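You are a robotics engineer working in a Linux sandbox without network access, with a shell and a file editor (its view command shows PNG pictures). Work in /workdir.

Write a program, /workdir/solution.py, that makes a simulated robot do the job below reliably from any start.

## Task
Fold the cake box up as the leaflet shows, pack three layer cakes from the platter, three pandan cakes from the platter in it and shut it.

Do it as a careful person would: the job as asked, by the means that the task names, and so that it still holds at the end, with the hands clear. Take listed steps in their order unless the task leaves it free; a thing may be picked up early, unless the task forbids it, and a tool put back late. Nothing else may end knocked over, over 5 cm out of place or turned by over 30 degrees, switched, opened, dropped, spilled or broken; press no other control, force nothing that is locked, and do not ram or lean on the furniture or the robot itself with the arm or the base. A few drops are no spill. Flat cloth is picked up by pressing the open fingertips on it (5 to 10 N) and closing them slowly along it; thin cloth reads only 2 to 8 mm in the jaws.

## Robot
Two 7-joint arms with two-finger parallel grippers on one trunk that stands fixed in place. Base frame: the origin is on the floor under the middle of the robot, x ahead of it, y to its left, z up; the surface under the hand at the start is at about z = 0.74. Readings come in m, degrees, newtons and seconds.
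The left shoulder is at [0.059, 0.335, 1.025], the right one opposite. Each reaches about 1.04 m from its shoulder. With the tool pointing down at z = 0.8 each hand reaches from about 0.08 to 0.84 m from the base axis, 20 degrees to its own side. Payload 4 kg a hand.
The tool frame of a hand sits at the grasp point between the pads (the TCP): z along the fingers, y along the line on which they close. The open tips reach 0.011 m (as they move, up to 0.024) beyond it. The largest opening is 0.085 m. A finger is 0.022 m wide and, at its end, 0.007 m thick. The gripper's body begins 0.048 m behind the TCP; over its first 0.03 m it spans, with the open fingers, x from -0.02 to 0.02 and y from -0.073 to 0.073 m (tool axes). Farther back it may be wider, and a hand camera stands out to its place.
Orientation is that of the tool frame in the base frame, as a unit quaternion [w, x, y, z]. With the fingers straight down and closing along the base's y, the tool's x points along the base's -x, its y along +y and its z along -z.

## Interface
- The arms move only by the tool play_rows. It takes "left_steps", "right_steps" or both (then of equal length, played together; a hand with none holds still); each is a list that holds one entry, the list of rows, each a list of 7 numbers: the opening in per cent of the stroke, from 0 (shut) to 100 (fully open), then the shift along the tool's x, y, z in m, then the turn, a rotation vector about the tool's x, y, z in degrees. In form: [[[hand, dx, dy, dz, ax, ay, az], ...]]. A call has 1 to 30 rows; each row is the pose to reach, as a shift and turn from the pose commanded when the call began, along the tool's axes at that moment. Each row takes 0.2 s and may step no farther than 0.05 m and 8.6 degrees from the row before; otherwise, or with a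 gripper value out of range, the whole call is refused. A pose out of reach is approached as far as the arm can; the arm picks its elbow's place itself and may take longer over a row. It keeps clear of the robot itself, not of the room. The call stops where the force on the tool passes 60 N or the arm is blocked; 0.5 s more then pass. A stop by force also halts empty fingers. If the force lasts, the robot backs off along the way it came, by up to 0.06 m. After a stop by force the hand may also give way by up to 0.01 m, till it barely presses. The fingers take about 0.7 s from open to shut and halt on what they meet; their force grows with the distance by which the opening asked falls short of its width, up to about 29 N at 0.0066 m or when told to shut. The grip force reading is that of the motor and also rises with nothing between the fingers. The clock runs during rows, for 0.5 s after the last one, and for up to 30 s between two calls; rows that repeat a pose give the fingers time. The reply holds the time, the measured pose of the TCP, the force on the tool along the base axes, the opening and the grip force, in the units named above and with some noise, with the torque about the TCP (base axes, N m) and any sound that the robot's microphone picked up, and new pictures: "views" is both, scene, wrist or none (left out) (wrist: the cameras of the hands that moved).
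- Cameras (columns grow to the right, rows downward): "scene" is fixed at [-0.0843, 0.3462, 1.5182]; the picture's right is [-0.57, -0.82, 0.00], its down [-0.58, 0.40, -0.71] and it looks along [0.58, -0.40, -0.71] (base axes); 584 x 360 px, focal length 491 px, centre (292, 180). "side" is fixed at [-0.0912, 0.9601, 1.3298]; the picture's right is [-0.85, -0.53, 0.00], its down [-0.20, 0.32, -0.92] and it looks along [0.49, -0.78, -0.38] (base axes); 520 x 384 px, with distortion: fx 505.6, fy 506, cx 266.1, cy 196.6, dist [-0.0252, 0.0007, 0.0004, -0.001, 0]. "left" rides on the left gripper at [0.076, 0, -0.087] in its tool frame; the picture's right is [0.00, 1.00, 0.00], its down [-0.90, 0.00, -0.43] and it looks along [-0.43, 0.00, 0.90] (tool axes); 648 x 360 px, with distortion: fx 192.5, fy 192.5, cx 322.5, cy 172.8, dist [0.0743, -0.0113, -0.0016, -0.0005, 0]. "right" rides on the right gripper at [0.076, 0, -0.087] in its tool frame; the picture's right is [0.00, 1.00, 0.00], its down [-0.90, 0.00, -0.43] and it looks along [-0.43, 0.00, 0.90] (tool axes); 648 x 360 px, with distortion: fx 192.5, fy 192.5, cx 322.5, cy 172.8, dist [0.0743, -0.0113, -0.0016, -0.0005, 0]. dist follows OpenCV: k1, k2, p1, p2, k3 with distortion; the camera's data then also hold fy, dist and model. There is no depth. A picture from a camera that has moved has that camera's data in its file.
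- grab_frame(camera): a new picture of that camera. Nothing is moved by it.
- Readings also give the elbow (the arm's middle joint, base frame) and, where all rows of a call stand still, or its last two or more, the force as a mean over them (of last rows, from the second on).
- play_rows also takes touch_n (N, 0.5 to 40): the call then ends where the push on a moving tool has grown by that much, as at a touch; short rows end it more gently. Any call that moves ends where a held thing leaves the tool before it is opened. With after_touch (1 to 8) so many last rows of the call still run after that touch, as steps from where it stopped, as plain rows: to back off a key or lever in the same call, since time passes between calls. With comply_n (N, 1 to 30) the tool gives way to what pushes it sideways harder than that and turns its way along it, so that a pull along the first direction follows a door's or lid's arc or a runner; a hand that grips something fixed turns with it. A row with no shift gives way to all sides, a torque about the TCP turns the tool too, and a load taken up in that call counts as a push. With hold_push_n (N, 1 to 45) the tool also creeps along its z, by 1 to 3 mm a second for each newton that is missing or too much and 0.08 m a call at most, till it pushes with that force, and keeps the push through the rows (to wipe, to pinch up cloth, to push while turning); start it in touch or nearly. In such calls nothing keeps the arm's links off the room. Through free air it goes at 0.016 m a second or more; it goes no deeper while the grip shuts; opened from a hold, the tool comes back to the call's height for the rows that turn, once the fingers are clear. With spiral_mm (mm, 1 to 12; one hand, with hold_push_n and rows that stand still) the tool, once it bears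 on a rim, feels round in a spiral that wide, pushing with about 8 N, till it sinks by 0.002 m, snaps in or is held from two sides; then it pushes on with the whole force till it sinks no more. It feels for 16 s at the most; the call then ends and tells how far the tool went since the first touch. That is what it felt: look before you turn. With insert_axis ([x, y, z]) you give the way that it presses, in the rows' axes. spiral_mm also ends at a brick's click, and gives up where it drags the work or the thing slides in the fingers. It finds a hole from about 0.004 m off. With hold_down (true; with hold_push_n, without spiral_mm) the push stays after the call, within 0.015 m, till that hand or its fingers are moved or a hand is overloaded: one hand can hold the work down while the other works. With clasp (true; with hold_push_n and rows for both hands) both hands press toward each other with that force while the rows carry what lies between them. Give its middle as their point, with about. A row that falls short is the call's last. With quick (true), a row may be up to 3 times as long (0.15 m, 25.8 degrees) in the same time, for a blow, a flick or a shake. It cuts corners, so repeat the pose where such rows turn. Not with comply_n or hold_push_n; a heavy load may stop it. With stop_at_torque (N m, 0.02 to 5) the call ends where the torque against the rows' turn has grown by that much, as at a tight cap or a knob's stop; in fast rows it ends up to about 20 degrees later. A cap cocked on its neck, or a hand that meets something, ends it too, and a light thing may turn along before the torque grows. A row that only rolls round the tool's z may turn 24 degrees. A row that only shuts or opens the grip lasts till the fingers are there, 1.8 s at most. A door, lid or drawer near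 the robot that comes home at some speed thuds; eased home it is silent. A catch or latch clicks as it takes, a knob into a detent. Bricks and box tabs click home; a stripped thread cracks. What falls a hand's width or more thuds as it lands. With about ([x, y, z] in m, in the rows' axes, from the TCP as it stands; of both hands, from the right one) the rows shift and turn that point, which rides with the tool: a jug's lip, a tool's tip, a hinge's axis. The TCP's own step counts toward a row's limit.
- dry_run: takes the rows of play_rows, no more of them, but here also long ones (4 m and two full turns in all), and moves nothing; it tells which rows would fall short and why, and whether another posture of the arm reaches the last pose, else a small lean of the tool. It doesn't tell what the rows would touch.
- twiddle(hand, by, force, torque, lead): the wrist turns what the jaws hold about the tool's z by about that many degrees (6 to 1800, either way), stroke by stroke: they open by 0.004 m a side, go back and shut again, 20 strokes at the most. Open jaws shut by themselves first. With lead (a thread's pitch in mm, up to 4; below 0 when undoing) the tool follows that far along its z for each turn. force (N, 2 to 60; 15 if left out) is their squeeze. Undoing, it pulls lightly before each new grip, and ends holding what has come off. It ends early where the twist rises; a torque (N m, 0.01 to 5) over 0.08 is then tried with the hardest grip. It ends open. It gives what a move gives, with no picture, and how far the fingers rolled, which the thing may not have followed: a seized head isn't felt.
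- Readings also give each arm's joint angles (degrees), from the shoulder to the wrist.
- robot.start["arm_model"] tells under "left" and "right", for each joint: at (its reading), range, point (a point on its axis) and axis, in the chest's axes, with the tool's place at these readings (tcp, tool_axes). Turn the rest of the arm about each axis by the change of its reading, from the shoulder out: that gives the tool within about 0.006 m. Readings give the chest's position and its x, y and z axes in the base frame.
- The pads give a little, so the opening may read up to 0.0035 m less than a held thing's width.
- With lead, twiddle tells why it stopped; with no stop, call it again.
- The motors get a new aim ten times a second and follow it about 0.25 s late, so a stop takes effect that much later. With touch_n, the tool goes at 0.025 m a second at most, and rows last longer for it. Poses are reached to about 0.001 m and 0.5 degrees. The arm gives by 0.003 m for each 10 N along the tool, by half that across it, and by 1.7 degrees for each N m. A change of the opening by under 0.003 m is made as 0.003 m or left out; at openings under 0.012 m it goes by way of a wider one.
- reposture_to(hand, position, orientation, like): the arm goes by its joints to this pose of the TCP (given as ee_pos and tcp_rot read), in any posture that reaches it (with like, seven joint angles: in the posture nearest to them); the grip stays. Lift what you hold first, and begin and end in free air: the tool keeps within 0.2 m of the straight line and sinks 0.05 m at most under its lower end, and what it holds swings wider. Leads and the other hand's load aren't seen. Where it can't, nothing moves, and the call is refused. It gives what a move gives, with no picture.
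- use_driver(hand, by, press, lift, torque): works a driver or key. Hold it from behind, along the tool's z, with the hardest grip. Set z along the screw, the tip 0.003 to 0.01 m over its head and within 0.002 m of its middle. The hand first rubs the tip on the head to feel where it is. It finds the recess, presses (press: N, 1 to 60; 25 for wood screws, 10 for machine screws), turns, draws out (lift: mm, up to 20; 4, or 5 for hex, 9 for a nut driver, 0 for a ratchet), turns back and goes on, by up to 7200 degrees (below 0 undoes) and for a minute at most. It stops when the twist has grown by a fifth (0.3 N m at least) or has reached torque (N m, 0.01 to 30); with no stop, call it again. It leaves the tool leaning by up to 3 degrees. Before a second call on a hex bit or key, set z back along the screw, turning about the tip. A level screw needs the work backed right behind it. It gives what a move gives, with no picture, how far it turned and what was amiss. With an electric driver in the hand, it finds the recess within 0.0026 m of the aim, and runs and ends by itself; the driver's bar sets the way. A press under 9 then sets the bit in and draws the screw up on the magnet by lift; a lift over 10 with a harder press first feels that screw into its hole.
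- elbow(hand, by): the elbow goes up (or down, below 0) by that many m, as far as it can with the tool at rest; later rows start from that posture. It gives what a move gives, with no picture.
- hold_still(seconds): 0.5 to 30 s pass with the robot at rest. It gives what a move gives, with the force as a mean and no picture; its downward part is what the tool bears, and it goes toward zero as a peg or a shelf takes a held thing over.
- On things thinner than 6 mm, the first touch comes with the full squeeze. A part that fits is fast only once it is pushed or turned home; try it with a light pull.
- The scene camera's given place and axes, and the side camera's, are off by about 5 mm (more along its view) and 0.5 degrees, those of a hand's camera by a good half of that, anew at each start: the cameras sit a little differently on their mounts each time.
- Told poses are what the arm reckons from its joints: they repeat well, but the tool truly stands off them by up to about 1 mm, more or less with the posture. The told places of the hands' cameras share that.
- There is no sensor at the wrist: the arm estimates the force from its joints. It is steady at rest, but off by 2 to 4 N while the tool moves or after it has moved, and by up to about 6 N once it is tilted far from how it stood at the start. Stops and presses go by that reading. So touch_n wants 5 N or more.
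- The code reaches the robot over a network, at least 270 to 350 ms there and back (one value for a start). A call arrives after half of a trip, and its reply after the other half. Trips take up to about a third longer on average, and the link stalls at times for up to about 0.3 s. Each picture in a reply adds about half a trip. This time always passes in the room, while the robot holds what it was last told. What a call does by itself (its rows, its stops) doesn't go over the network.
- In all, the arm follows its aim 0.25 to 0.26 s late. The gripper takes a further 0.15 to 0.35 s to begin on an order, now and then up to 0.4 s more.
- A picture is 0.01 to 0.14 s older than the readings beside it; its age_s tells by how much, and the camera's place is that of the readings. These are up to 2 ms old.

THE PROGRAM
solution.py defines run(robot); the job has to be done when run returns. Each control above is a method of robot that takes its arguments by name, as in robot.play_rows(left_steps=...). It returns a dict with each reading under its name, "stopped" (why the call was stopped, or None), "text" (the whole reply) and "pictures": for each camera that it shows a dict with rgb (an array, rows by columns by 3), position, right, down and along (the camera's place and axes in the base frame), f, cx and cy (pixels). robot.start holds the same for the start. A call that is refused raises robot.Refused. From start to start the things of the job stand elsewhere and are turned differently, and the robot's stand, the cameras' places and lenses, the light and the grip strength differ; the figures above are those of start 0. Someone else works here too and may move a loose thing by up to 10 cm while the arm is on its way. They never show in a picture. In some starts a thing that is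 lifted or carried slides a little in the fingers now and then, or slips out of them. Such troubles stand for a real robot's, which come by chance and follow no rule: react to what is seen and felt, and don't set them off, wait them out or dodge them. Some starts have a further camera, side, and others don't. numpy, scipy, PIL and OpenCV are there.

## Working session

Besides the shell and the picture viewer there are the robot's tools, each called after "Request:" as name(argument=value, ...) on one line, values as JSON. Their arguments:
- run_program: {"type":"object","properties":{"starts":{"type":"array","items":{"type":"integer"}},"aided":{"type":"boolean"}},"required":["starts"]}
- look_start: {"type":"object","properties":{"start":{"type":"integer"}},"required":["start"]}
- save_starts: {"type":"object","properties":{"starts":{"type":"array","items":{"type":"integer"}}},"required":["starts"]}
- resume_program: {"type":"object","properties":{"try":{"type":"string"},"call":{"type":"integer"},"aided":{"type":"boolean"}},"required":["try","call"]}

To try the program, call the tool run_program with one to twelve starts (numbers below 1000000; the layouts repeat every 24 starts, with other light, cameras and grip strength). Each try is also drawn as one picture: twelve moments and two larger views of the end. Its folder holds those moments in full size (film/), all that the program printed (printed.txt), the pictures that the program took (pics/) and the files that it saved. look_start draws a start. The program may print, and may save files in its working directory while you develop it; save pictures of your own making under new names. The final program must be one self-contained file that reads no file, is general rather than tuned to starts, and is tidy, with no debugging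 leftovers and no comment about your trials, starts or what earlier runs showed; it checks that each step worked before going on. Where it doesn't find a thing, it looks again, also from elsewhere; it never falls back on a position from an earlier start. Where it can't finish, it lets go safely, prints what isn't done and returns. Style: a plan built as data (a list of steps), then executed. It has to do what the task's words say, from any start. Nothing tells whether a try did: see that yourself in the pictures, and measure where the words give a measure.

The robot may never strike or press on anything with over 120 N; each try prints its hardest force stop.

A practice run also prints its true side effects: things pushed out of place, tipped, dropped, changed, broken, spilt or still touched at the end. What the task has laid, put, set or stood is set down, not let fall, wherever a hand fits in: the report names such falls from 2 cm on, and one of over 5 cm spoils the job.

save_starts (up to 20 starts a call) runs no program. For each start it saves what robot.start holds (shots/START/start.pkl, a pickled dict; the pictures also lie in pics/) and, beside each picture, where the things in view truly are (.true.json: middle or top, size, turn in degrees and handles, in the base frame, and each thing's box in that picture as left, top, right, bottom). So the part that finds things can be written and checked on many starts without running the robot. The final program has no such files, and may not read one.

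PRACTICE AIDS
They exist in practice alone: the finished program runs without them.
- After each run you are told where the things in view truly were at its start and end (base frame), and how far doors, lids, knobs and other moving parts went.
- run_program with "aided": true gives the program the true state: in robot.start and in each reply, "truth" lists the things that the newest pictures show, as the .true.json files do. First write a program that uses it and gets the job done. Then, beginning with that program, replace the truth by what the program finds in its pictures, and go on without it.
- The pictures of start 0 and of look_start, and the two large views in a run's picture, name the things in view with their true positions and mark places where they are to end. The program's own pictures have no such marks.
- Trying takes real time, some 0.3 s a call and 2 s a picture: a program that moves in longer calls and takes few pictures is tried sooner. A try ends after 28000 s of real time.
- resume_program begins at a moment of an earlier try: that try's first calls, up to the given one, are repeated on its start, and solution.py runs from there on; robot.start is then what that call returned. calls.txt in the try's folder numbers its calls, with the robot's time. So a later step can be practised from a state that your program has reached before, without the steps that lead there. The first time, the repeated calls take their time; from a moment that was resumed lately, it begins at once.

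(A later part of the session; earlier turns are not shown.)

View /workdir/v/a.png

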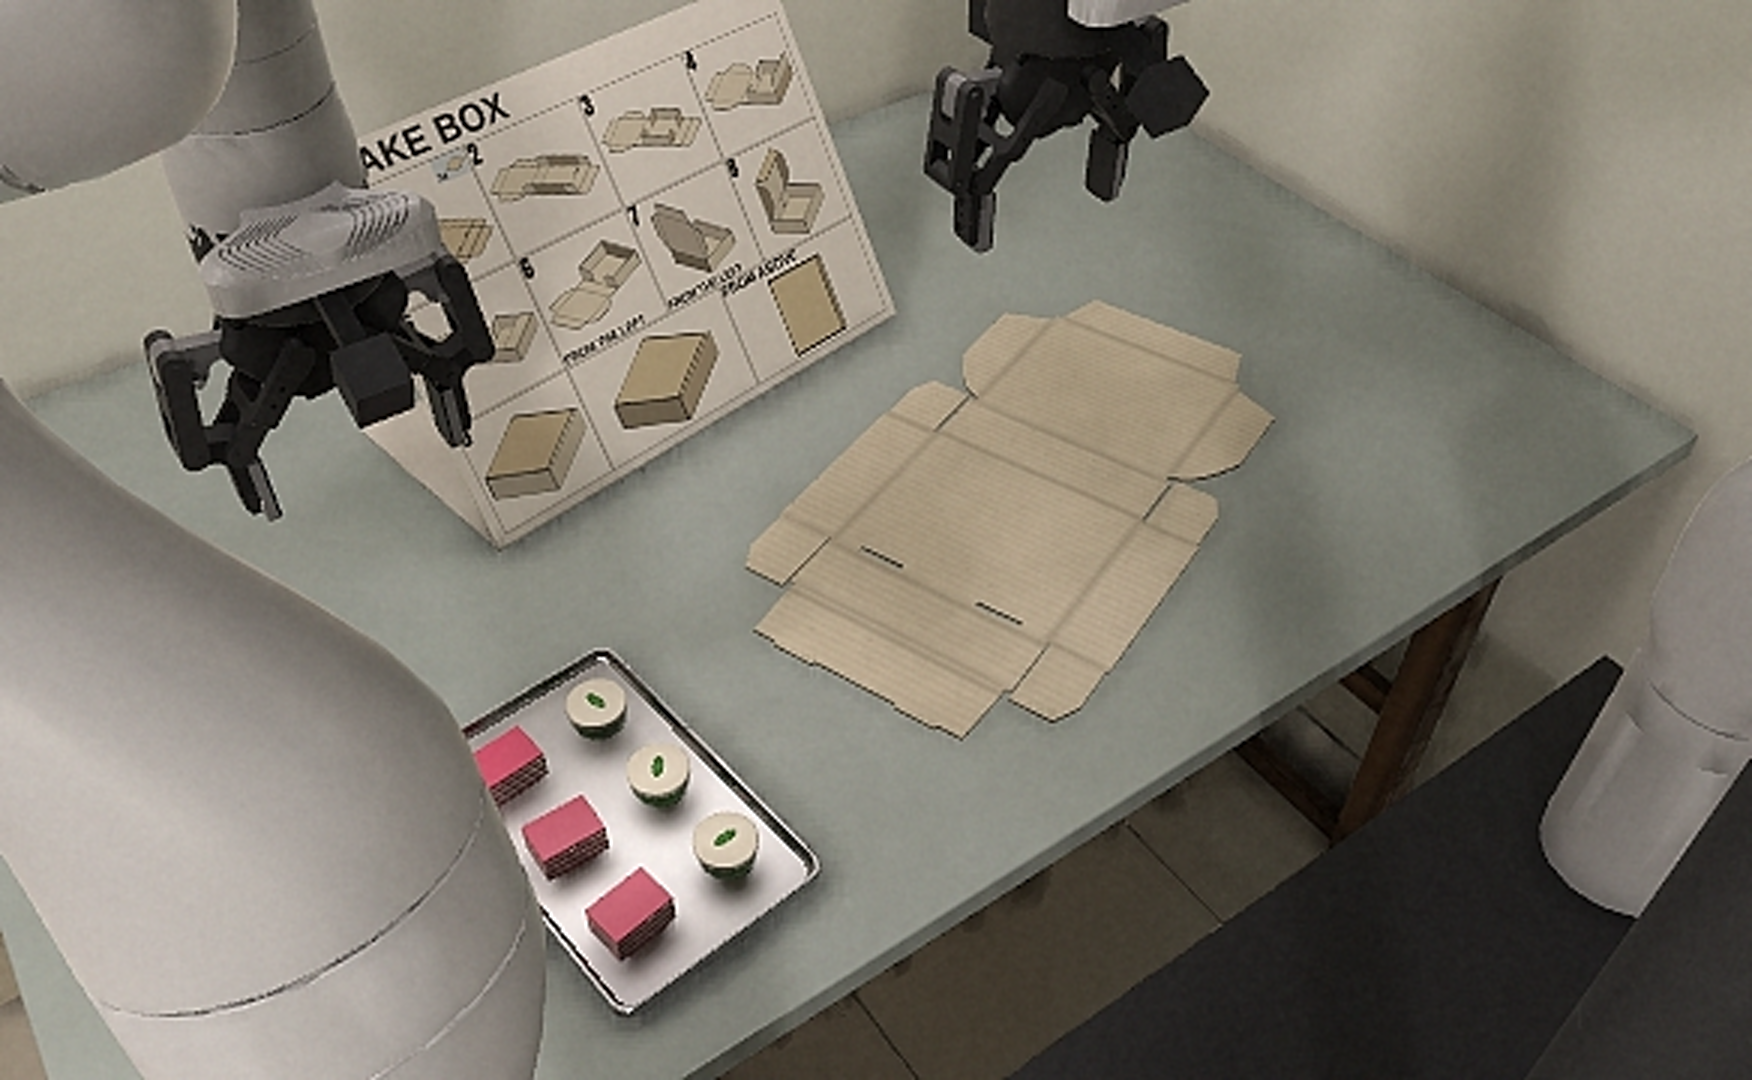

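View /workdir/v/m0.png

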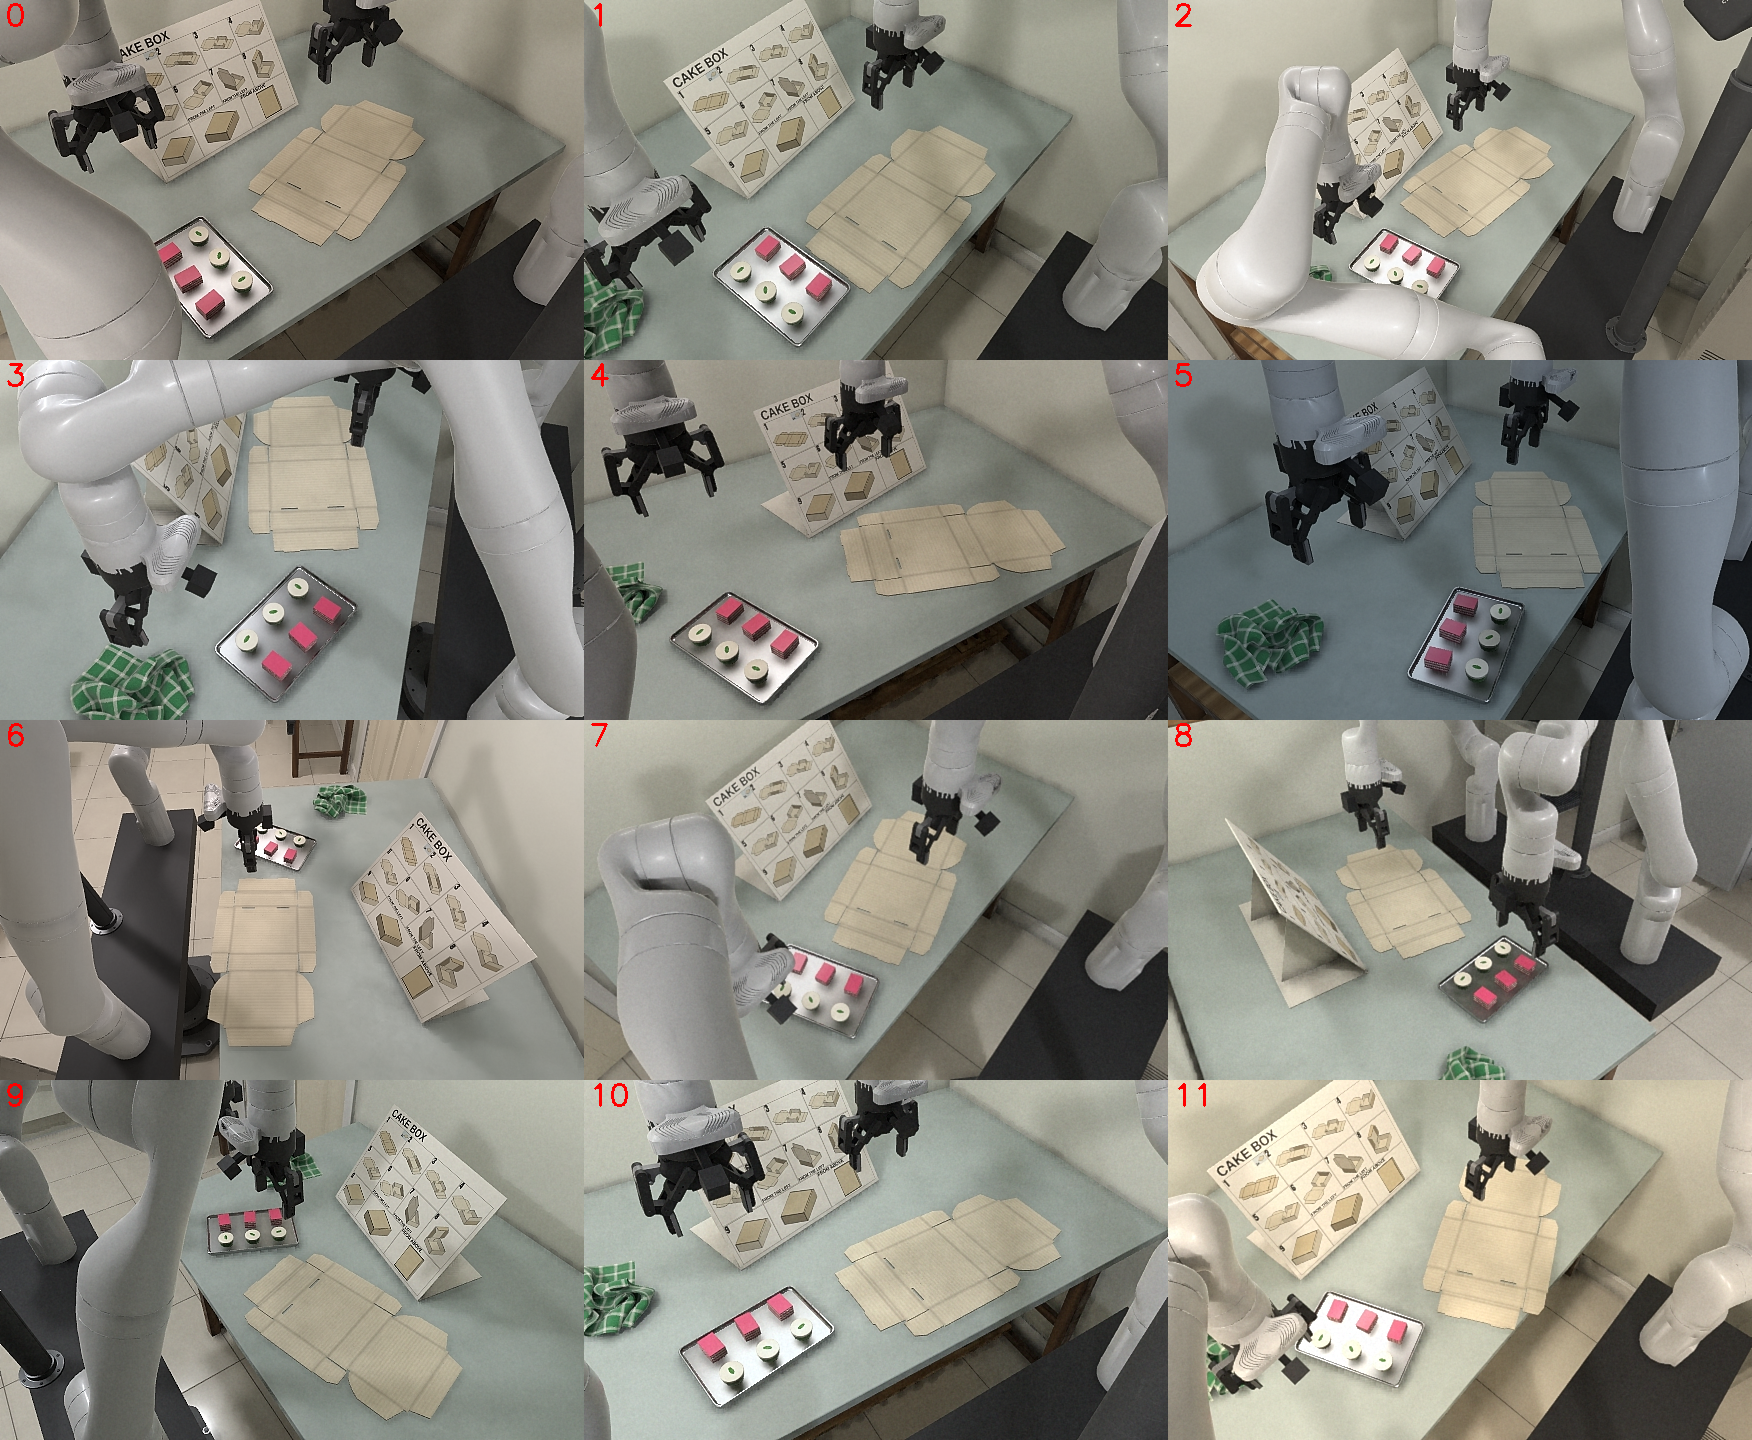

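View /workdir/v/m1.png

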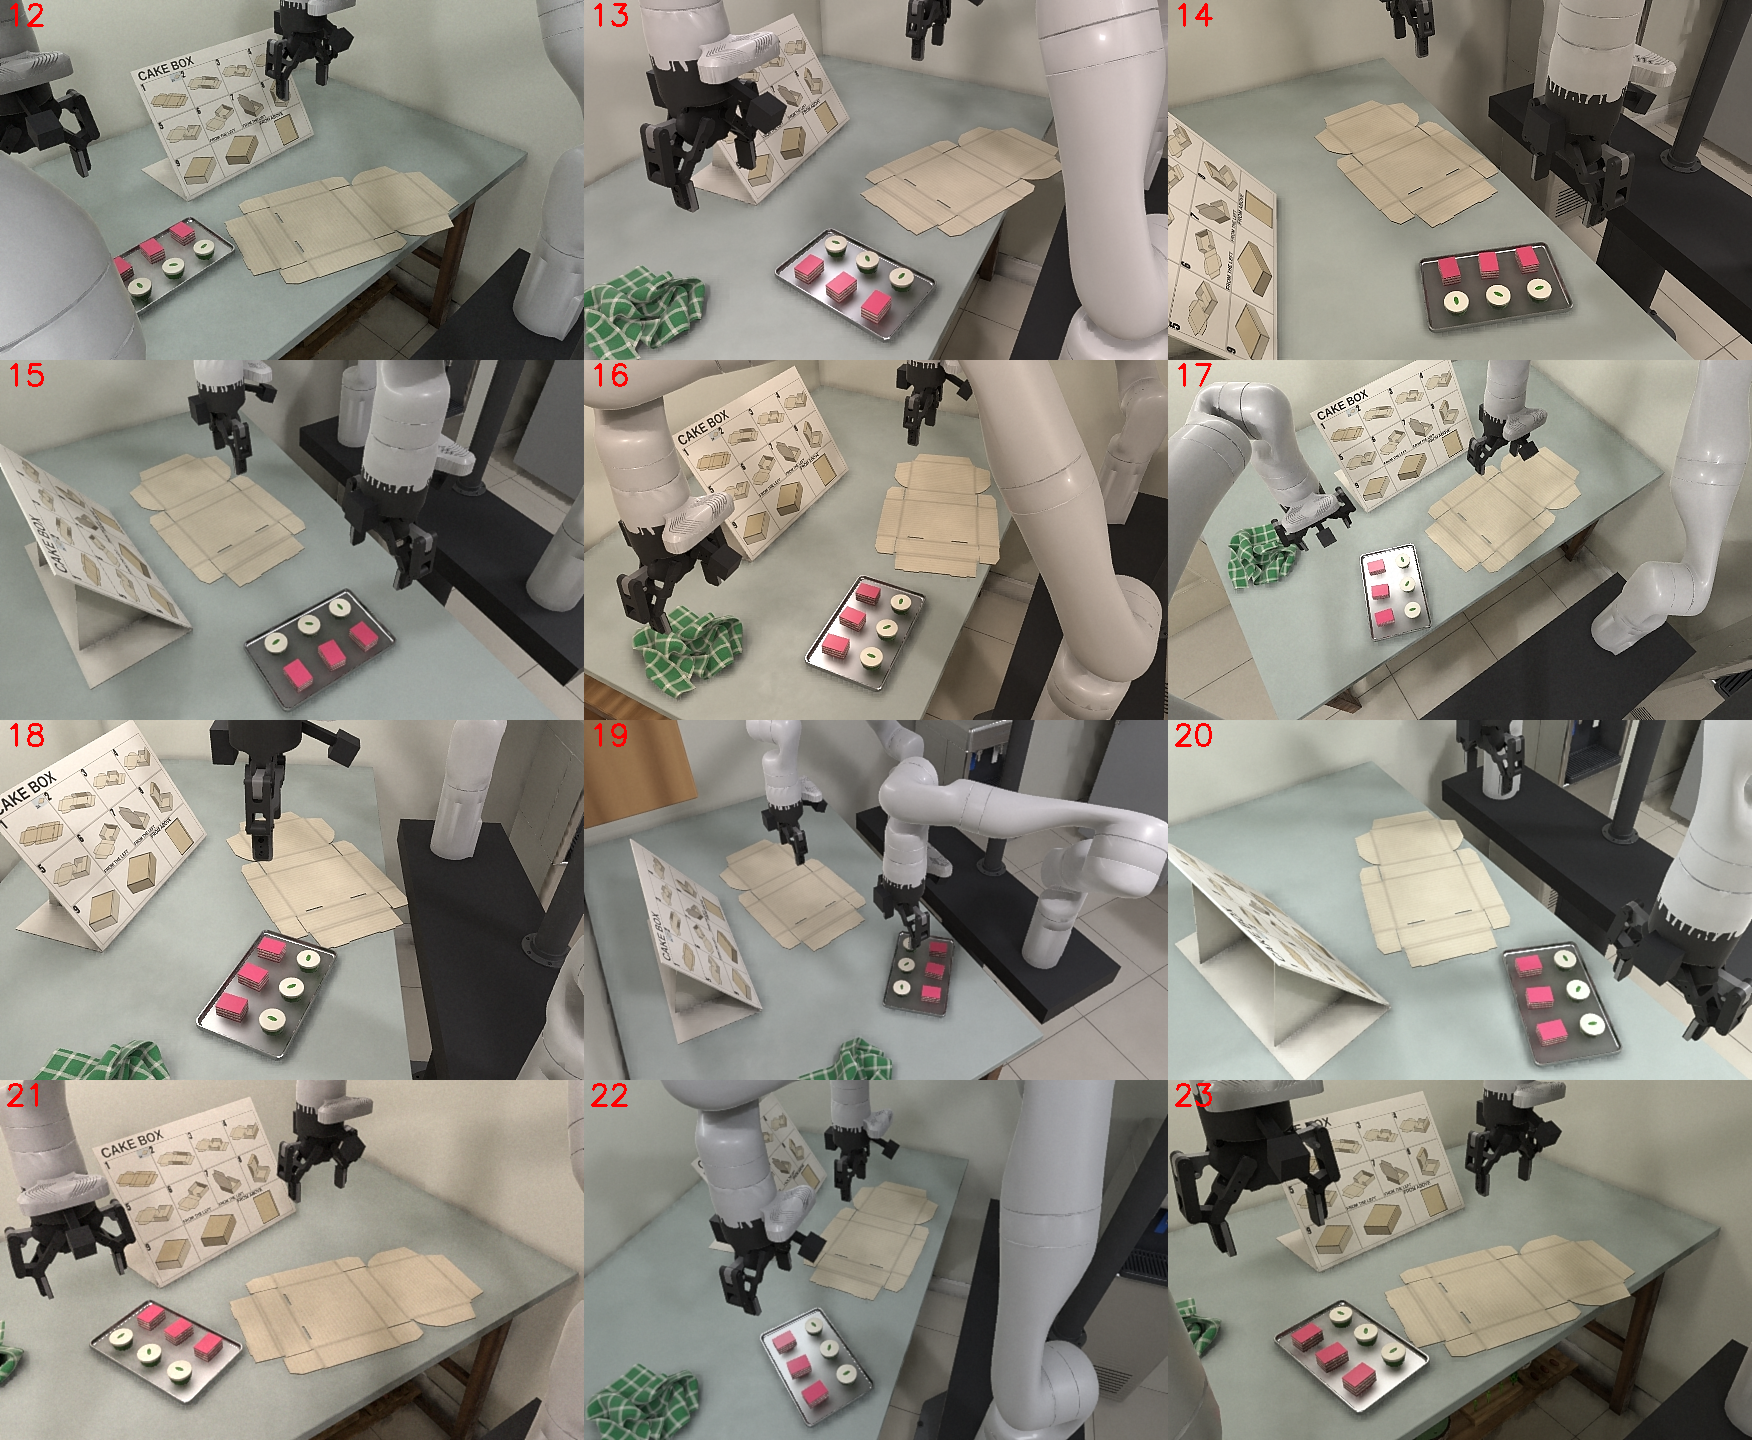

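```bash
cd /workdir; python3 -c "
import json,pickle
names=set()
for s in range(24):
    T={}
    for c in ['scene','side','left','right']:
        d=json.load(open(f'shots/{s}/pics/000_{c}.true.json'))
        for t in d['things']:
            names.add(t['name'])
            T[(t['name'],tuple(t.get('centre',t.get('top'))))]=t
    o=''
    for (n,c),t in T.items():
        if n in('cake box','platter'): o+=f\" {n} {c} {t['size']} {t['yaw']}\"
    print(s,o, sum(n=='layer cake' for n,c in T), sum(n=='pandan cake' for n,c in T), [t['size'] for (n,c),t in T.items() if n=='layer cake'][0], [t['size'] for (n,c),t in T.items() if n=='pandan cake'][0])
print(names)
"; cat shots/0/pics/000_right.true.json | head -30;  python3 -c "
import json
d=json.load(open('shots/0/pics/000_right.true.json'))
print(d.keys())
for k in d:
  if k!='things': print(k,d[k])
"
```

```text
0  cake box (0.507, -0.184, 0.741) [0.183, 0.153, 0.003] -159.0 platter (0.436, 0.171, 0.746) [0.15, 0.24, 0.012] -84.0 3 3 [0.042, 0.03, 0.022] [0.04, 0.039, 0.021]
1  cake box (0.479, -0.254, 0.741) [0.183, 0.153, 0.003] -178.0 3 3 [0.042, 0.03, 0.022] [0.04, 0.039, 0.021]
2  cake box (0.491, -0.181, 0.741) [0.183, 0.153, 0.003] 171.0 platter (0.458, 0.143, 0.746) [0.15, 0.24, 0.012] 94.0 3 3 [0.042, 0.03, 0.022] [0.04, 0.039, 0.021]
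3  cake box (0.48, -0.103, 0.741) [0.183, 0.153, 0.003] -162.0 platter (0.43, 0.255, 0.746) [0.15, 0.24, 0.012] -25.0 3 3 [0.042, 0.03, 0.022] [0.04, 0.039, 0.021]
4  cake box (0.507, -0.235, 0.741) [0.183, 0.153, 0.003] 159.0 platter (0.452, 0.205, 0.746) [0.15, 0.24, 0.012] 115.0 3 3 [0.042, 0.03, 0.022] [0.04, 0.039, 0.021]
5  cake box (0.444, -0.119, 0.741) [0.183, 0.153, 0.003] -146.0 3 3 [0.042, 0.03, 0.022] [0.04, 0.039, 0.021]
6  cake box (0.389, -0.072, 0.741) [0.183, 0.153, 0.003] 174.0 3 3 [0.042, 0.03, 0.022] [0.04, 0.039, 0.021]
7  cake box (0.569, -0.185, 0.741) [0.183, 0.153, 0.003] -163.0 platter (0.537, 0.121, 0.746) [0.15, 0.24, 0.012] 107.0 3 3 [0.042, 0.03, 0.022] [0.04, 0.039, 0.021]
8  cake box (0.445, -0.152, 0.741) [0.183, 0.153, 0.003] 172.0 3 3 [0.042, 0.03, 0.022] [0.04, 0.039, 0.021]
9  cake box (0.522, -0.209, 0.741) [0.183, 0.153, 0.003] -164.0 platter (0.517, 0.117, 0.746) [0.15, 0.24, 0.012] -115.0 3 3 [0.042, 0.03, 0.022] [0.04, 0.039, 0.021]
10  cake box (0.448, -0.206, 0.741) [0.183, 0.153, 0.003] -179.0 3 3 [0.042, 0.03, 0.022] [0.04, 0.039, 0.021]
11  cake box (0.47, -0.277, 0.741) [0.183, 0.153, 0.003] -154.0 3 3 [0.042, 0.03, 0.022] [0.04, 0.039, 0.021]
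12  cake box (0.488, -0.237, 0.741) [0.183, 0.153, 0.003] 161.0 3 3 [0.042, 0.03, 0.022] [0.04, 0.039, 0.021]
13  cake box (0.401, -0.13, 0.741) [0.183, 0.153, 0.003] 157.0 3 3 [0.042, 0.03, 0.022] [0.04, 0.039, 0.021]
14  cake box (0.473, -0.287, 0.741) [0.183, 0.153, 0.003] -171.0 platter (0.506, 0.079, 0.746) [0.15, 0.24, 0.012] 70.0 3 3 [0.042, 0.03, 0.022] [0.04, 0.039, 0.021]
15  cake box (0.528, -0.189, 0.741) [0.183, 0.153, 0.003] -171.0 platter (0.52, 0.196, 0.746) [0.15, 0.24, 0.012] -88.0 3 3 [0.042, 0.03, 0.022] [0.04, 0.039, 0.021]
16  cake box (0.418, -0.111, 0.741) [0.183, 0.153, 0.003] -162.0 3 3 [0.042, 0.03, 0.022] [0.04, 0.039, 0.021]
17  cake box (0.497, -0.301, 0.741) [0.183, 0.153, 0.003] -173.0 platter (0.454, 0.045, 0.746) [0.15, 0.24, 0.012] -110.0 3 3 [0.042, 0.03, 0.022] [0.04, 0.039, 0.021]
18  cake box (0.358, -0.169, 0.742) [0.183, 0.153, 0.003] -151.0 platter (0.43, 0.129, 0.746) [0.15, 0.24, 0.012] 160.0 3 3 [0.042, 0.03, 0.022] [0.04, 0.039, 0.021]
19  cake box (0.504, -0.165, 0.741) [0.183, 0.153, 0.003] -170.0 3 3 [0.042, 0.03, 0.022] [0.04, 0.039, 0.021]
20  cake box (0.443, -0.093, 0.741) [0.183, 0.153, 0.003] 161.0 platter (0.41, 0.261, 0.746) [0.15, 0.24, 0.012] 154.0 3 3 [0.042, 0.03, 0.022] [0.04, 0.039, 0.021]
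21  cake box (0.519, -0.319, 0.741) [0.183, 0.153, 0.003] 168.0 platter (0.591, -0.011, 0.746) [0.15, 0.24, 0.012] 113.0 3 3 [0.042, 0.03, 0.022] [0.04, 0.039, 0.021]
22  cake box (0.452, -0.132, 0.741) [0.183, 0.153, 0.003] 177.0 platter (0.437, 0.247, 0.746) [0.15, 0.24, 0.012] -128.0 3 3 [0.042, 0.03, 0.022] [0.04, 0.039, 0.021]
23  cake box (0.531, -0.226, 0.741) [0.183, 0.153, 0.003] 166.0 3 3 [0.042, 0.03, 0.022] [0.04, 0.039, 0.021]
{'layer cake', 'cake box left lid wing', 'green napkin', 'cake box right front ear', 'cake box lid', 'cake box left side', 'cake box inner wall', 'cake box lid flap', 'cake box inside', 'cake box back wall', 'cake box right side', 'platter', 'cake box right back ear', 'cake box wall top', 'pandan cake', 'cake box front wall', 'cake box left back ear', 'cake box', 'cake box leaflet', 'cake box left front ear'}
{"time_s": 0.0, "things": [{"name": "cake box", "centre": [0.507, -0.184, 0.741], "size": [0.183, 0.153, 0.003], "yaw": -159.0, "tilt": 0, "foot_top_z": [0.74, 0.743], "box": [254, 96, 348, 192]}, {"name": "layer cake", "centre": [0.502, 0.212, 0.755], "size": [0.042, 0.03, 0.022], "yaw": -82.0, "tilt": 0, "foot_top_z": [0.744, 0.766], "box": [471, 139, 503, 158]}, {"name": "cake box inside", "top": [0.507, -0.185, 0.743], "size": [0.156, 0.116], "yaw": -159.0}, {"name": "layer cake", "centre": [0.363, 0.197, 0.755], "size": [0.042, 0.03, 0.022], "yaw": -80.0, "tilt": 0, "foot_top_z": [0.744, 0.766], "box": [489, 62, 530, 87]}, {"name": "layer cake", "centre": [0.433, 0.204, 0.755], "size": [0.042, 0.03, 0.022], "yaw": -89.0, "tilt": 0, "foot_top_z": [0.744, 0.766], "box": [478, 106, 516, 125]}, {"name": "pandan cake", "centre": [0.37, 0.127, 0.755], "size": [0.04, 0.039, 0.021], "yaw": -84.0, "tilt": 0, "foot_top_z": [0.744, 0.765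], "box": [453, 68, 482, 93]}, {"name": "pandan cake", "centre": [0.51, 0.142, 0.755], "size": [0.04, 0.039, 0.021], "yaw": 16.0, "tilt": 0, "foot_top_z": [0.744, 0.765], "box": [440, 144, 464, 162]}, {"name": "pandan cake", "centre": [0.44, 0.135, 0.755], "size": [0.04, 0.039, 0.021], "yaw": -34.0, "tilt": 0, "foot_top_z": [0.744, 0.765], "box": [446, 110, 473, 130]}, {"name": "platter", "centre": [0.436, 0.171, 0.746], "size": [0.15, 0.24, 0.012], "yaw": -84.0, "tilt": 0, "foot_top_z": [0.74, 0.752], "box": [427, 38, 542, 174]}, {"name": "cake box front wall", "centre": [0.47, -0.089, 0.741], "moves": "turns", "axis": [0.93, 0.36, 0.0], "pivot": [0.479, -0.112, 0.741], "now": -0.0, "shut_open": [90.0, 0.0], "box": [320, 85, 368, 172]}, {"name": "cake box right front ear", "centre": [0.362, -0.13, 0.741], "handles": [[0.357, -0.108, 0.741]], "moves": "turns", "axis": [0.93, 0.36, 0.0], "pivot": [0.372, -0.158, 0.741], "now": -0.0, "shut_open": [90.0, 0.0], "box": [309, 63, 346, 95]}, {"name": "cake box wall top", "centre": [0.46, -0.064, 0.741], "moves": "turns", "axis": [0.93, 0.36, 0.0], "pivot": [0.461, -0.067, 0.741], "now": -0.0, "shut_open": [90.0, 0.0], "box": [343, 87, 370, 165]}, {"name": "cake box right side", "centre": [0.399, -0.226, 0.741], "moves": "turns", "axis": [-0.36, 0.93, 0.0], "pivot": [0.422, -0.217, 0.741], "now": 0.0, "shut_open": [90.0, 0.0], "box": [242, 70, 318, 124]}, {"name": "cake box inner wall", "centre": [0.45, -0.038, 0.741], "handles": [[0.444, -0.023, 0.741]], "moves": "turns", "axis": [0.93, 0.36, 0.0], "pivot": [0.459, -0.06, 0.741], "now": 0.0, "shut_open": [90.0, 0.0], "box": [347, 78, 390, 164]}, {"name": "cake box left front ear", "centre": [0.578, -0.046, 0.741], "handles": [[0.56, -0.029, 0.741]], "moves": "turns", "axis": [0.93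, 0.36, 0.0], "pivot": [0.589, -0.073, 0.741], "now": -0.0, "shut_open": [90.0, 0.0], "box": [347, 166, 374, 188]}, {"name": "cake box back wall", "centre": [0.544, -0.278, 0.741], "moves": "turns", "axis": [-0.93, -0.36, 0.0], "pivot": [0.535, -0.255, 0.741], "now": -0.0, "shut_open": [90.0, 0.0], "box": [234, 124, 290, 198]}]}dict_keys(['time_s', 'things'])
time_s 0.0
```

```bash
cd /workdir; cat > geo.py <<'E'
import json,pickle,numpy as np,collections
np.set_printoptions(precision=4,suppress=True,linewidth=200)
A=collections.defaultdict(lambda:collections.defaultdict(list))
for s in range(24):
    T={}
    for c in ['scene','side','left','right']:
        d=json.load(open(f'shots/{s}/pics/000_{c}.true.json'))
        for t in d['things']: T[t['name']]=t
    b=T['cake box']; a=np.radians(b['yaw'])
    # refine yaw
    R=np.array([[np.cos(a),-np.sin(a),0],[np.sin(a),np.cos(a),0],[0,0,1]])
    c=np.array(b['centre']); c[2]=0.74
    for n,t in T.items():
        if 'pivot' in t:
            A[n]['pivot'].append((np.array(t['pivot'])-c)@R)
            A[n]['centre'].append((np.array(t['centre'])-c)@R)
            A[n]['axis'].append(np.array(t['axis'])@R)
            A[n]['so'].append(t['shut_open'])
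            if 'handles' in t: A[n]['h'].append((np.array(t['handles'][0])-c)@R)
    if 'cake box leaflet' in T: print(s,T['cake box leaflet'])
    if 'green napkin' in T: print(s,T['green napkin'])
for n in A:
    print(n,len(A[n]['pivot']))
    for k in A[n]: print('   ',k,np.mean(A[n][k],0))
E
python3 geo.py
```

```text
2 {'name': 'green napkin', 'centre': [0.638, 0.341, 0.755], 'corners': [[0.55, 0.309, 0.741], [0.734, 0.267, 0.741], [0.752, 0.353, 0.753], [0.59, 0.432, 0.741]], 'top_z': 0.79, 'own_corners': [[0.609, 0.32, 0.741], [0.583, 0.35, 0.77], [0.576, 0.401, 0.743], [0.734, 0.267, 0.741]], 'lies_open': 0.29, 'box': [470, 167, 578, 245]}
3 {'name': 'green napkin', 'centre': [0.638, 0.441, 0.755], 'corners': [[0.55, 0.409, 0.741], [0.734, 0.367, 0.741], [0.752, 0.453, 0.753], [0.59, 0.532, 0.741]], 'top_z': 0.79, 'own_corners': [[0.609, 0.42, 0.741], [0.583, 0.45, 0.77], [0.576, 0.501, 0.743], [0.734, 0.367, 0.741]], 'lies_open': 0.29, 'box': [473, 208, 584, 281]}
8 {'name': 'cake box leaflet', 'centre': [0.733, -0.21, 0.873], 'size': [0.42, 0.193, 0.265], 'yaw': -92.0, 'tilt': 0, 'foot_top_z': [0.74, 1.005], 'box': [135, 186, 415, 368]}
9 {'name': 'green napkin', 'centre': [0.738, 0.29, 0.755], 'corners': [[0.651, 0.259, 0.741], [0.834, 0.216, 0.741], [0.852, 0.302, 0.753], [0.69, 0.382, 0.741]], 'top_z': 0.79, 'own_corners': [[0.709, 0.269, 0.741], [0.684, 0.3, 0.77], [0.676, 0.351, 0.743], [0.834, 0.216, 0.741]], 'lies_open': 0.29, 'box': [446, 204, 529, 263]}
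10 {'name': 'cake box leaflet', 'centre': [0.788, -0.039, 0.873], 'size': [0.42, 0.193, 0.265], 'yaw': -73.0, 'tilt': 0, 'foot_top_z': [0.74, 1.005], 'box': [253, 183, 540, 370]}
16 {'name': 'green napkin', 'centre': [0.688, 0.441, 0.755], 'corners': [[0.6, 0.409, 0.741], [0.784, 0.367, 0.741], [0.802, 0.453, 0.753], [0.64, 0.532, 0.741]], 'top_z': 0.79, 'own_corners': [[0.659, 0.42, 0.741], [0.633, 0.45, 0.77], [0.626, 0.501, 0.743], [0.784, 0.367, 0.741]], 'lies_open': 0.29, 'box': [498, 197, 623, 277]}
18 {'name': 'cake box leaflet', 'centre': [0.781, -0.158, 0.873], 'size': [0.42, 0.193, 0.265], 'yaw': -104.0, 'tilt': 0, 'foot_top_z': [0.74, 1.005], 'box': [236, 187, 479, 367]}
20 {'name': 'green napkin', 'centre': [0.688, 0.44, 0.755], 'corners': [[0.601, 0.409, 0.741], [0.784, 0.366, 0.741], [0.802, 0.452, 0.753], [0.64, 0.532, 0.741]], 'top_z': 0.79, 'own_corners': [[0.659, 0.419, 0.741], [0.634, 0.45, 0.77], [0.626, 0.501, 0.743], [0.784, 0.366, 0.741]], 'lies_open': 0.29, 'box': [455, 216, 547, 281]}
cake box front wall 23
    pivot [ 0.     -0.0767  0.001 ]
    centre [ 0.0001 -0.1013  0.001 ]
    axis [-1.0001 -0.0017  0.    ]
    so [90.  0.]
cake box right front ear 15
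    pivot [ 0.1169 -0.0729  0.001 ]
    centre [ 0.1164 -0.1024  0.001 ]
    axis [-1.0003 -0.0016  0.    ]
    so [90.  0.]
    h [ 0.112  -0.1251  0.001 ]
cake box wall top 22
    pivot [ 0.0002 -0.1255  0.001 ]
    centre [ 0.0002 -0.1293  0.001 ]
    axis [-1.0001 -0.0015  0.    ]
    so [90.  0.]
cake box right side 19
    pivot [0.0915 0.0001 0.001 ]
    centre [0.1161 0.     0.001 ]
    axis [ 0.0016 -1.0004  0.    ]
    so [90.  0.]
cake box inner wall 22
    pivot [-0.     -0.1324  0.001 ]
    centre [ 0.0002 -0.1567  0.001 ]
    axis [-1.0001 -0.0015  0.    ]
    so [90.  0.]
    h [ 0.0003 -0.1727  0.001 ]
cake box left front ear 18
    pivot [-0.1164 -0.0734  0.001 ]
    centre [-0.1159 -0.1026  0.001 ]
    axis [-0.9997 -0.0021  0.    ]
    so [90.  0.]
    h [-0.1059 -0.1254  0.001 ]
cake box back wall 18
    pivot [-0.0001  0.0766  0.001 ]
    centre [-0.0002  0.1012  0.0011]
    axis [0.9999 0.0013 0.    ]
    so [90.  0.]
cake box left back ear 7
    pivot [-0.117   0.0727  0.001 ]
    centre [-0.1162  0.1004  0.001 ]
    axis [0.9998 0.0024 0.    ]
    so [90.  0.]
    h [-0.1064  0.1213  0.001 ]
cake box left side 18
    pivot [-0.0915 -0.0001  0.0011]
    centre [-0.1161 -0.0003  0.0011]
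    axis [-0.0013  1.0001  0.    ]
    so [90.  0.]
cake box lid 2
    pivot [0.0001 0.1252 0.0015]
    centre [-0.0002  0.1973  0.0015]
    axis [ 1.0016 -0.0009  0.    ]
    so [90.  0.]
cake box left lid wing 2
    pivot [-0.0871  0.1968  0.0015]
    centre [-0.1061  0.2     0.0015]
    axis [0.0009 1.0016 0.    ]
    so [90.  0.]
    h [-0.1206  0.2109  0.0015]
cake box right back ear 4
    pivot [0.117  0.0728 0.001 ]
    centre [0.116  0.1004 0.001 ]
    axis [1.0019 0.0001 0.    ]
    so [90.  0.]
    h [0.1118 0.1216 0.001 ]
cake box lid flap 1
    pivot [0.0011 0.2681 0.001 ]
    centre [0.0011 0.2887 0.002 ]
    axis [ 1.0024 -0.0068  0.    ]
    so [90.  0.]
    h [0.0012 0.3012 0.002 ]
```

```bash
cd /workdir; cat > lib0.py <<'E'
import numpy as np, cv2, json, pickle, time
from scipy.spatial.transform import Rotation as Rot, Slerp
np.set_printoptions(precision=4,suppress=True,linewidth=200)

def quat_R(q): return Rot.from_quat([q[1],q[2],q[3],q[0]]).as_matrix()
def R_quat(R):
    q=Rot.from_matrix(R).as_quat(); return [float(q[3]),float(q[0]),float(q[1]),float(q[2])]
def unit(v): v=np.asarray(v,float); return v/np.linalg.norm(v)
def axes(z,x=None,y=None):
    z=unit(z)
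    if x is not None:
        x=np.asarray(x,float); x=unit(x-z*(x@z)); y=np.cross(z,x)
    else:
        y=np.asarray(y,float); y=unit(y-z*(y@z)); x=np.cross(y,z)
    return np.stack([x,y,z],1)
def rot(axis,deg): return Rot.from_rotvec(unit(axis)*np.radians(deg)).as_matrix()

class Rig:
    def __init__(s,robot):
        s.r=robot; s.last=robot.start; s.p={}; s.R={}; s.g={}
        for h in('left','right'):
            s.sync(h); s.g[h]=float(np.clip(s.last[h+'_width']/0.085*100,0,100))
    def sync(s,h):
        s.p[h]=np.array(s.last[h+'_ee_pos'],float); s.R[h]=quat_R(s.last[h+'_tcp_rot'])
    def dense(s,h,way,step=0.045,turn=8.0):
        out=[]; p,R,g=s.p[h],s.R[h],s.g[h]
        for w in way:
            p2=p if w[0] is None else np.asarray(w[0],float); R2=R if w[1] is None else w[1]
            g2=g if len(w)<3 or w[2] is None else w[2]
            rv=Rot.from_matrix(R.T@R2).as_rotvec()
            n=max(1,int(np.ceil(max(np.linalg.norm(p2-p)/step,np.degrees(np.linalg.norm(rv))/turn)-1e-9)))
            for i in range(1,n+1):
                out.append((p+(p2-p)*i/n,R@Rot.from_rotvec(rv*i/n).as_matrix(),g2))
            p,R,g=p2,R2,g2
        return out
    def rows(s,h,poses):
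        return [[float(g)]+[float(v) for v in s.R[h].T@(p-s.p[h])]+[float(v) for v in np.degrees(Rot.from_matrix(s.R[h].T@R).as_rotvec())] for p,R,g in poses]
    def go(s,step=0.045,turn=8.0,left=None,right=None,**kw):
        P={h:s.dense(h,w,step,turn) for h,w in(('left',left),('right',right)) if w}
        n=max(len(v) for v in P.values())
        for h in P: P[h]+= [P[h][-1]]*(n-len(P[h]))
        i=0
        while i<n:
            k=min(30,n-i)
            while max(np.degrees(Rot.from_matrix(s.R[h].T@q[1]).magnitude()) for h in P for q in P[h][i:i+k])>150: k-=1
            a=dict(kw)
            if i+k<n: a.pop('views',None)
            s.last=s.r.play_rows(**{h+'_steps':[s.rows(h,P[h][i:i+k])] for h in P},**a)
            for h in P: s.p[h],s.R[h],s.g[h]=P[h][i+k-1]
            if s.last['stopped']:
                print('STOP',s.last['stopped'])
                for h in P: s.sync(h)
                break
            i+=k
        for h in P:
            e=np.array(s.last[h+'_ee_pos'])-s.p[h]
            ea=np.degrees(Rot.from_matrix(s.R[h].T@quat_R(s.last[h+'_tcp_rot'])).magnitude())
            if np.linalg.norm(e)>0.003 or ea>2: print('OFF',h,e,ea)
        return s.last
    def snap(s,cam,name):
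        r=s.r.grab_frame(camera=cam); p=r['pictures'][cam]
        cv2.imwrite(name+'.png',p['rgb'][:,:,::-1]); pickle.dump(p,open(name+'.pkl','wb'))
        return r
CAMP=np.array([0.076,0,-0.087]); CAMA=np.array([-0.432,0,0.902])
def cam_pose(pos,look,up):
    """tool pose that puts the camera at pos looking along look, picture up along up"""
    a=unit(look); d=-np.asarray(up,float); d=unit(d-a*(d@a)); r=np.cross(d,a)
    C=np.stack([r,d,a],1)
    Ct=np.stack([[0,1,0],[-0.902,0,-0.432],CAMA],1)
    R=C@Ct.T; u,_,v=np.linalg.svd(R); R=u@v
    return np.asarray(pos)-R@CAMP,R
E
cat > e1.py <<'E'
def run(robot):
    g=Rig(robot)
    T={t['name']:t for t in robot.start['truth']} if isinstance(robot.start['truth'],list) else robot.start['truth']
    print(robot.start['truth'])
    # blank from above
    D=axes([0,0,-1],x=[-1,0,0])
    for i,y in enumerate([-0.05,-0.2,-0.35]):
        p,R=cam_pose([0.5-0.39*(y+0.184),y,0.94],[0.02,0,-1],[-1,0,0])
        g.go(right=[(p,R)]); r=g.snap('right',f'blank{i}')
        print(r.get('truth'))
    c=np.array([0.78,-0.12,0.873])
    for t in r['truth']:
        if 'leaflet' in t['name']: print(t)
    for i,(y,z) in enumerate([(-0.2,1.05),(-0.1,1.05),(0,1.05)]):
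        p,R=cam_pose([0.56,y,z],[0.8,0,-0.55],[-1,0,-1])
        g.go(right=[(p,R)]); r=g.snap('right',f'leaf{i}')
        print([t for t in r['truth'] if 'leaflet' in t['name']])
        print(r['text'])
E
cat lib0.py e1.py > solution.py
```

```text
(no output)
```

Request:
run_program(starts=[0], aided=true)

```text
start 0: the program ran to its end; ended at 16 s after 12 calls; force stops 0; side effects: none; picture: runs/003_start0/film.png
truly, at the start (base frame, m): cake box middle [0.507, -0.184, 0.741], turned -159.0 degrees; layer cake middle [0.502, 0.212, 0.755], turned -82.0 degrees; cake box inside top [0.507, -0.185, 0.743], turned -159.0 degrees; layer cake middle [0.363, 0.197, 0.755], turned -80.0 degrees; layer cake middle [0.433, 0.204, 0.755], turned -89.0 degrees; pandan cake middle [0.37, 0.127, 0.755], turned -84.0 degrees; pandan cake middle [0.51, 0.142, 0.755], turned 16.0 degrees; pandan cake middle [0.44, 0.135, 0.755], turned -34.0 degrees; platter middle [0.436, 0.171, 0.746], turned -84.0 degrees; cake box front wall middle [0.47, -0.089, 0.741], turned to -0.0 degrees (shut 90.0, open 0.0); cake box right front ear middle [0.362, -0.13, 0.741], turned to -0.0 degrees (shut 90.0, open 0.0); cake box wall top middle [0.46, -0.064, 0.741], turned to -0.0 degrees (shut 90.0, open 0.0); cake box right side middle [0.399, -0.226, 0.741], turned to 0.0 degrees (shut 90.0, open 0.0); cake box inner wall middle [0.45, -0.038, 0.741], turned to 0.0 degrees (shut 90.0, open 0.0); cake box left front ear middle [0.578, -0.046, 0.741], turned to -0.0 degrees (shut 90.0, open 0.0); cake box back wall middle [0.544, -0.278, 0.741], turned to -0.0 degrees (shut 90.0, open 0.0)
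truly, at the end (base frame, m): cake box middle [0.507, -0.184, 0.741], turned -159.0 degrees; layer cake middle [0.502, 0.212, 0.755], turned -82.0 degrees; cake box inside top [0.507, -0.185, 0.743], turned -159.0 degrees; layer cake middle [0.363, 0.197, 0.755], turned -80.0 degrees; layer cake middle [0.433, 0.204, 0.755], turned -89.0 degrees; pandan cake middle [0.37, 0.127, 0.755], turned -84.0 degrees; pandan cake middle [0.51, 0.142, 0.755], turned 16.0 degrees; pandan cake middle [0.44, 0.135, 0.755], turned -34.0 degrees; cake box leaflet middle [0.827, -0.062, 0.873], turned -80.0 degrees; cake box left front ear middle [0.578, -0.046, 0.741], turned to -0.0 degrees (shut 90.0, open 0.0); cake box left side middle [0.615, -0.142, 0.741], turned to 0.0 degrees (shut 90.0, open 0.0); platter middle [0.436, 0.171, 0.746], turned -84.0 degrees; cake box front wall middle [0.47, -0.089, 0.741], turned to -0.0 degrees (shut 90.0, open 0.0); cake box wall top middle [0.46, -0.064, 0.741], turned to -0.0 degrees (shut 90.0, open 0.0); cake box inner wall middle [0.45, -0.038, 0.741], turned to 0.0 degrees (shut 90.0, open 0.0); cake box left back ear middle [0.651, -0.236, 0.741], turned to 0.0 degrees (shut 90.0, open 0.0)
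truly, parts that move: cake box front wall turns from 90 (shut) to 0 (open) degrees: -0 at the start, -0 to -0 on the way, -0 at the end; cake box right front ear turns from 90 (shut) to 0 (open) degrees: -0 at the start, -0 to -0 on the way, -0 at the end; cake box wall top turns from 90 (shut) to 0 (open) degrees: -0 at the start, -0 to -0 on the way, -0 at the end; cake box right side turns from 90 (shut) to 0 (open) degrees: 0 at the start, 0 to 0 on the way, 0 at the end; cake box inner wall turns from 90 (shut) to 0 (open) degrees: 0 at the start, 0 to 0 on the way, 0 at the end; cake box left front ear turns from 90 (shut) to 0 (open) degrees: -0 at the start, -0 to -0 on the way, -0 at the end; cake box back wall turns from 90 (shut) to 0 (open) degrees: -0 at the start, -0 to -0 on the way, -0 at the end; cake box left side turns from 90 (shut) to 0 (open) degrees: 0 at the start, 0 to 0 on the way, 0 at the end
], 'size': [0.04, 0.039, 0.021], 'yaw': -84.0, 'tilt': 0, 'foot_top_z': [0.744, 0.765]}, {'name': 'pandan cake', 'centre': [0.51, 0.142, 0.755], 'size': [0.04, 0.039, 0.021], 'yaw': 16.0, 'tilt': 0, 'foot_top_z': [0.744, 0.765]}, {'name': 'pandan cake', 'centre': [0.44, 0.135, 0.755], 'size': [0.04, 0.039, 0.021], 'yaw': -34.0, 'tilt': 0, 'foot_top_z': [0.744, 0.765]}, {'name': 'cake box lid', 'centre': [0.578, -0.368, 0.741], 'moves': 'turns', 'axis': [-0.93, -0.36, 0.0], 'pivot': [0.552, -0.301, 0.741], 'now': 0.0, 'shut_open': [90.0, 0.0]}, {'name': 'cake box left lid wing', 'centre': [0.678, -0.332, 0.741], 'handles': [[0.695, -0.338, 0.741]], 'moves': 'turns', 'axis': [0.36, -0.93, 0.0], 'pivot': [0.659, -0.336, 0.741], 'now': 0.0, 'shut_open': [90.0, 0.0]}, {'name': 'cake box back wall', 'centre': [0.544, -0.278, 0.741], 'moves': 'turns', 'axis':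 [-0.93, -0.36, 0.0], 'pivot': [0.535, -0.255, 0.741], 'now': -0.0, 'shut_open': [90.0, 0.0]}, {'name': 'cake box lid flap', 'centre': [0.612, -0.453, 0.741], 'handles': [[0.616, -0.465, 0.741]], 'moves': 'turns', 'axis': [-0.93, -0.36, 0.0], 'pivot': [0.604, -0.434, 0.741], 'now': 0.0, 'shut_open': [90.0, 0.0]}, {'name': 'cake box left back ear', 'centre': [0.651, -0.236, 0.741], 'handles': [[0.65, -0.259, 0.741]], 'moves': 'turns', 'axis': [-0.93, -0.36, 0.0], 'pivot': [0.642, -0.21, 0.741], 'now': 0.0, 'shut_open': [90.0, 0.0]}, {'name': 'cake box right lid wing', 'centre': [0.481, -0.409, 0.741], 'handles': [[0.472, -0.425, 0.741]], 'moves': 'turns', 'axis': [-0.36, 0.93, 0.0], 'pivot': [0.497, -0.399, 0.741], 'now': 0.0, 'shut_open': [90.0, 0.0]}, {'name': 'cake box right back ear', 'centre': [0.435, -0.32, 0.741], 'handles': [[0.447, -0.338, 0.741]], 'moves': 'turns', 'axis': [-0.93, -0.36, 0.0], 'pivot': [0.425, -0.294, 0.741], 'now': 0.0, 'shut_open': [90.0, 0.0]}, {'name': 'cake box left side', 'centre': [0.615, -0.142, 0.741], 'moves': 'turns', 'axis': [0.36, -0.93, 0.0], 'pivot': [0.592, -0.151, 0.741], 'now': 0.0, 'shut_open': [90.0, 0.0]}]
[{'name': 'cake box leaflet', 'centre': [0.827, -0.062, 0.873], 'size': [0.42, 0.193, 0.265], 'yaw': -80.0, 'tilt': 0, 'foot_top_z': [0.74, 1.005]}]
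taken
[{'name': 'cake box leaflet', 'centre': [0.827, -0.062, 0.873], 'size': [0.42, 0.193, 0.265], 'yaw': -80.0, 'tilt': 0, 'foot_top_z': [0.74, 1.005]}]
taken
[{'name': 'cake box leaflet', 'centre': [0.827, -0.062, 0.873], 'size': [0.42, 0.193, 0.265], 'yaw': -80.0, 'tilt': 0, 'foot_top_z': [0.74, 1.005]}]
taken
```

```bash
cd /workdir; ls runs/003_start0 runs/003_start0/*/; cat runs/003_start0/calls.txt; cd runs/003_start0; python3 -c "
import cv2,numpy as np
a=[cv2.imread(f'blank{i}.png') for i in range(3)];b=[cv2.imread(f'leaf{i}.png') for i in range(3)]
cv2.imwrite('/workdir/v/a.png',np.hstack([np.vstack(a),np.vstack(b)]))"
```

```text
runs/003_start0:
blank0.pkl
blank0.png
blank1.pkl
blank1.png
blank2.pkl
blank2.png
calls.txt
film
film.png
leaf0.pkl
leaf0.png
leaf1.pkl
leaf1.png
leaf2.pkl
leaf2.png
pics
printed.txt
solution.py

runs/003_start0/film/:
00_0s.png
01_0s.png
02_6s.png
03_6s.png
04_6s.png
05_6s.png
06_11s.png
07_11s.png
08_11s.png
09_11s.png
10_16s.png
11_16s.png

runs/003_start0/pics/:
000_left.json
000_left.png
000_right.json
000_right.png
000_scene.json
000_scene.png
000_side.json
000_side.png
002_right.json
002_right.png
005_right.json
005_right.png
007_right.json
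007_right.png
009_right.json
009_right.png
012_right.json
012_right.png
014_right.json
014_right.png
1 2.6 s play_rows
2 3.0 s grab_frame
3 5.5 s play_rows
4 5.8 s grab_frame
5 7.6 s play_rows
6 7.9 s grab_frame
7 10.3 s play_rows
8 10.7 s grab_frame
9 13.0 s play_rows
10 13.3 s grab_frame
11 15.1 s play_rows
12 15.4 s grab_frame
```

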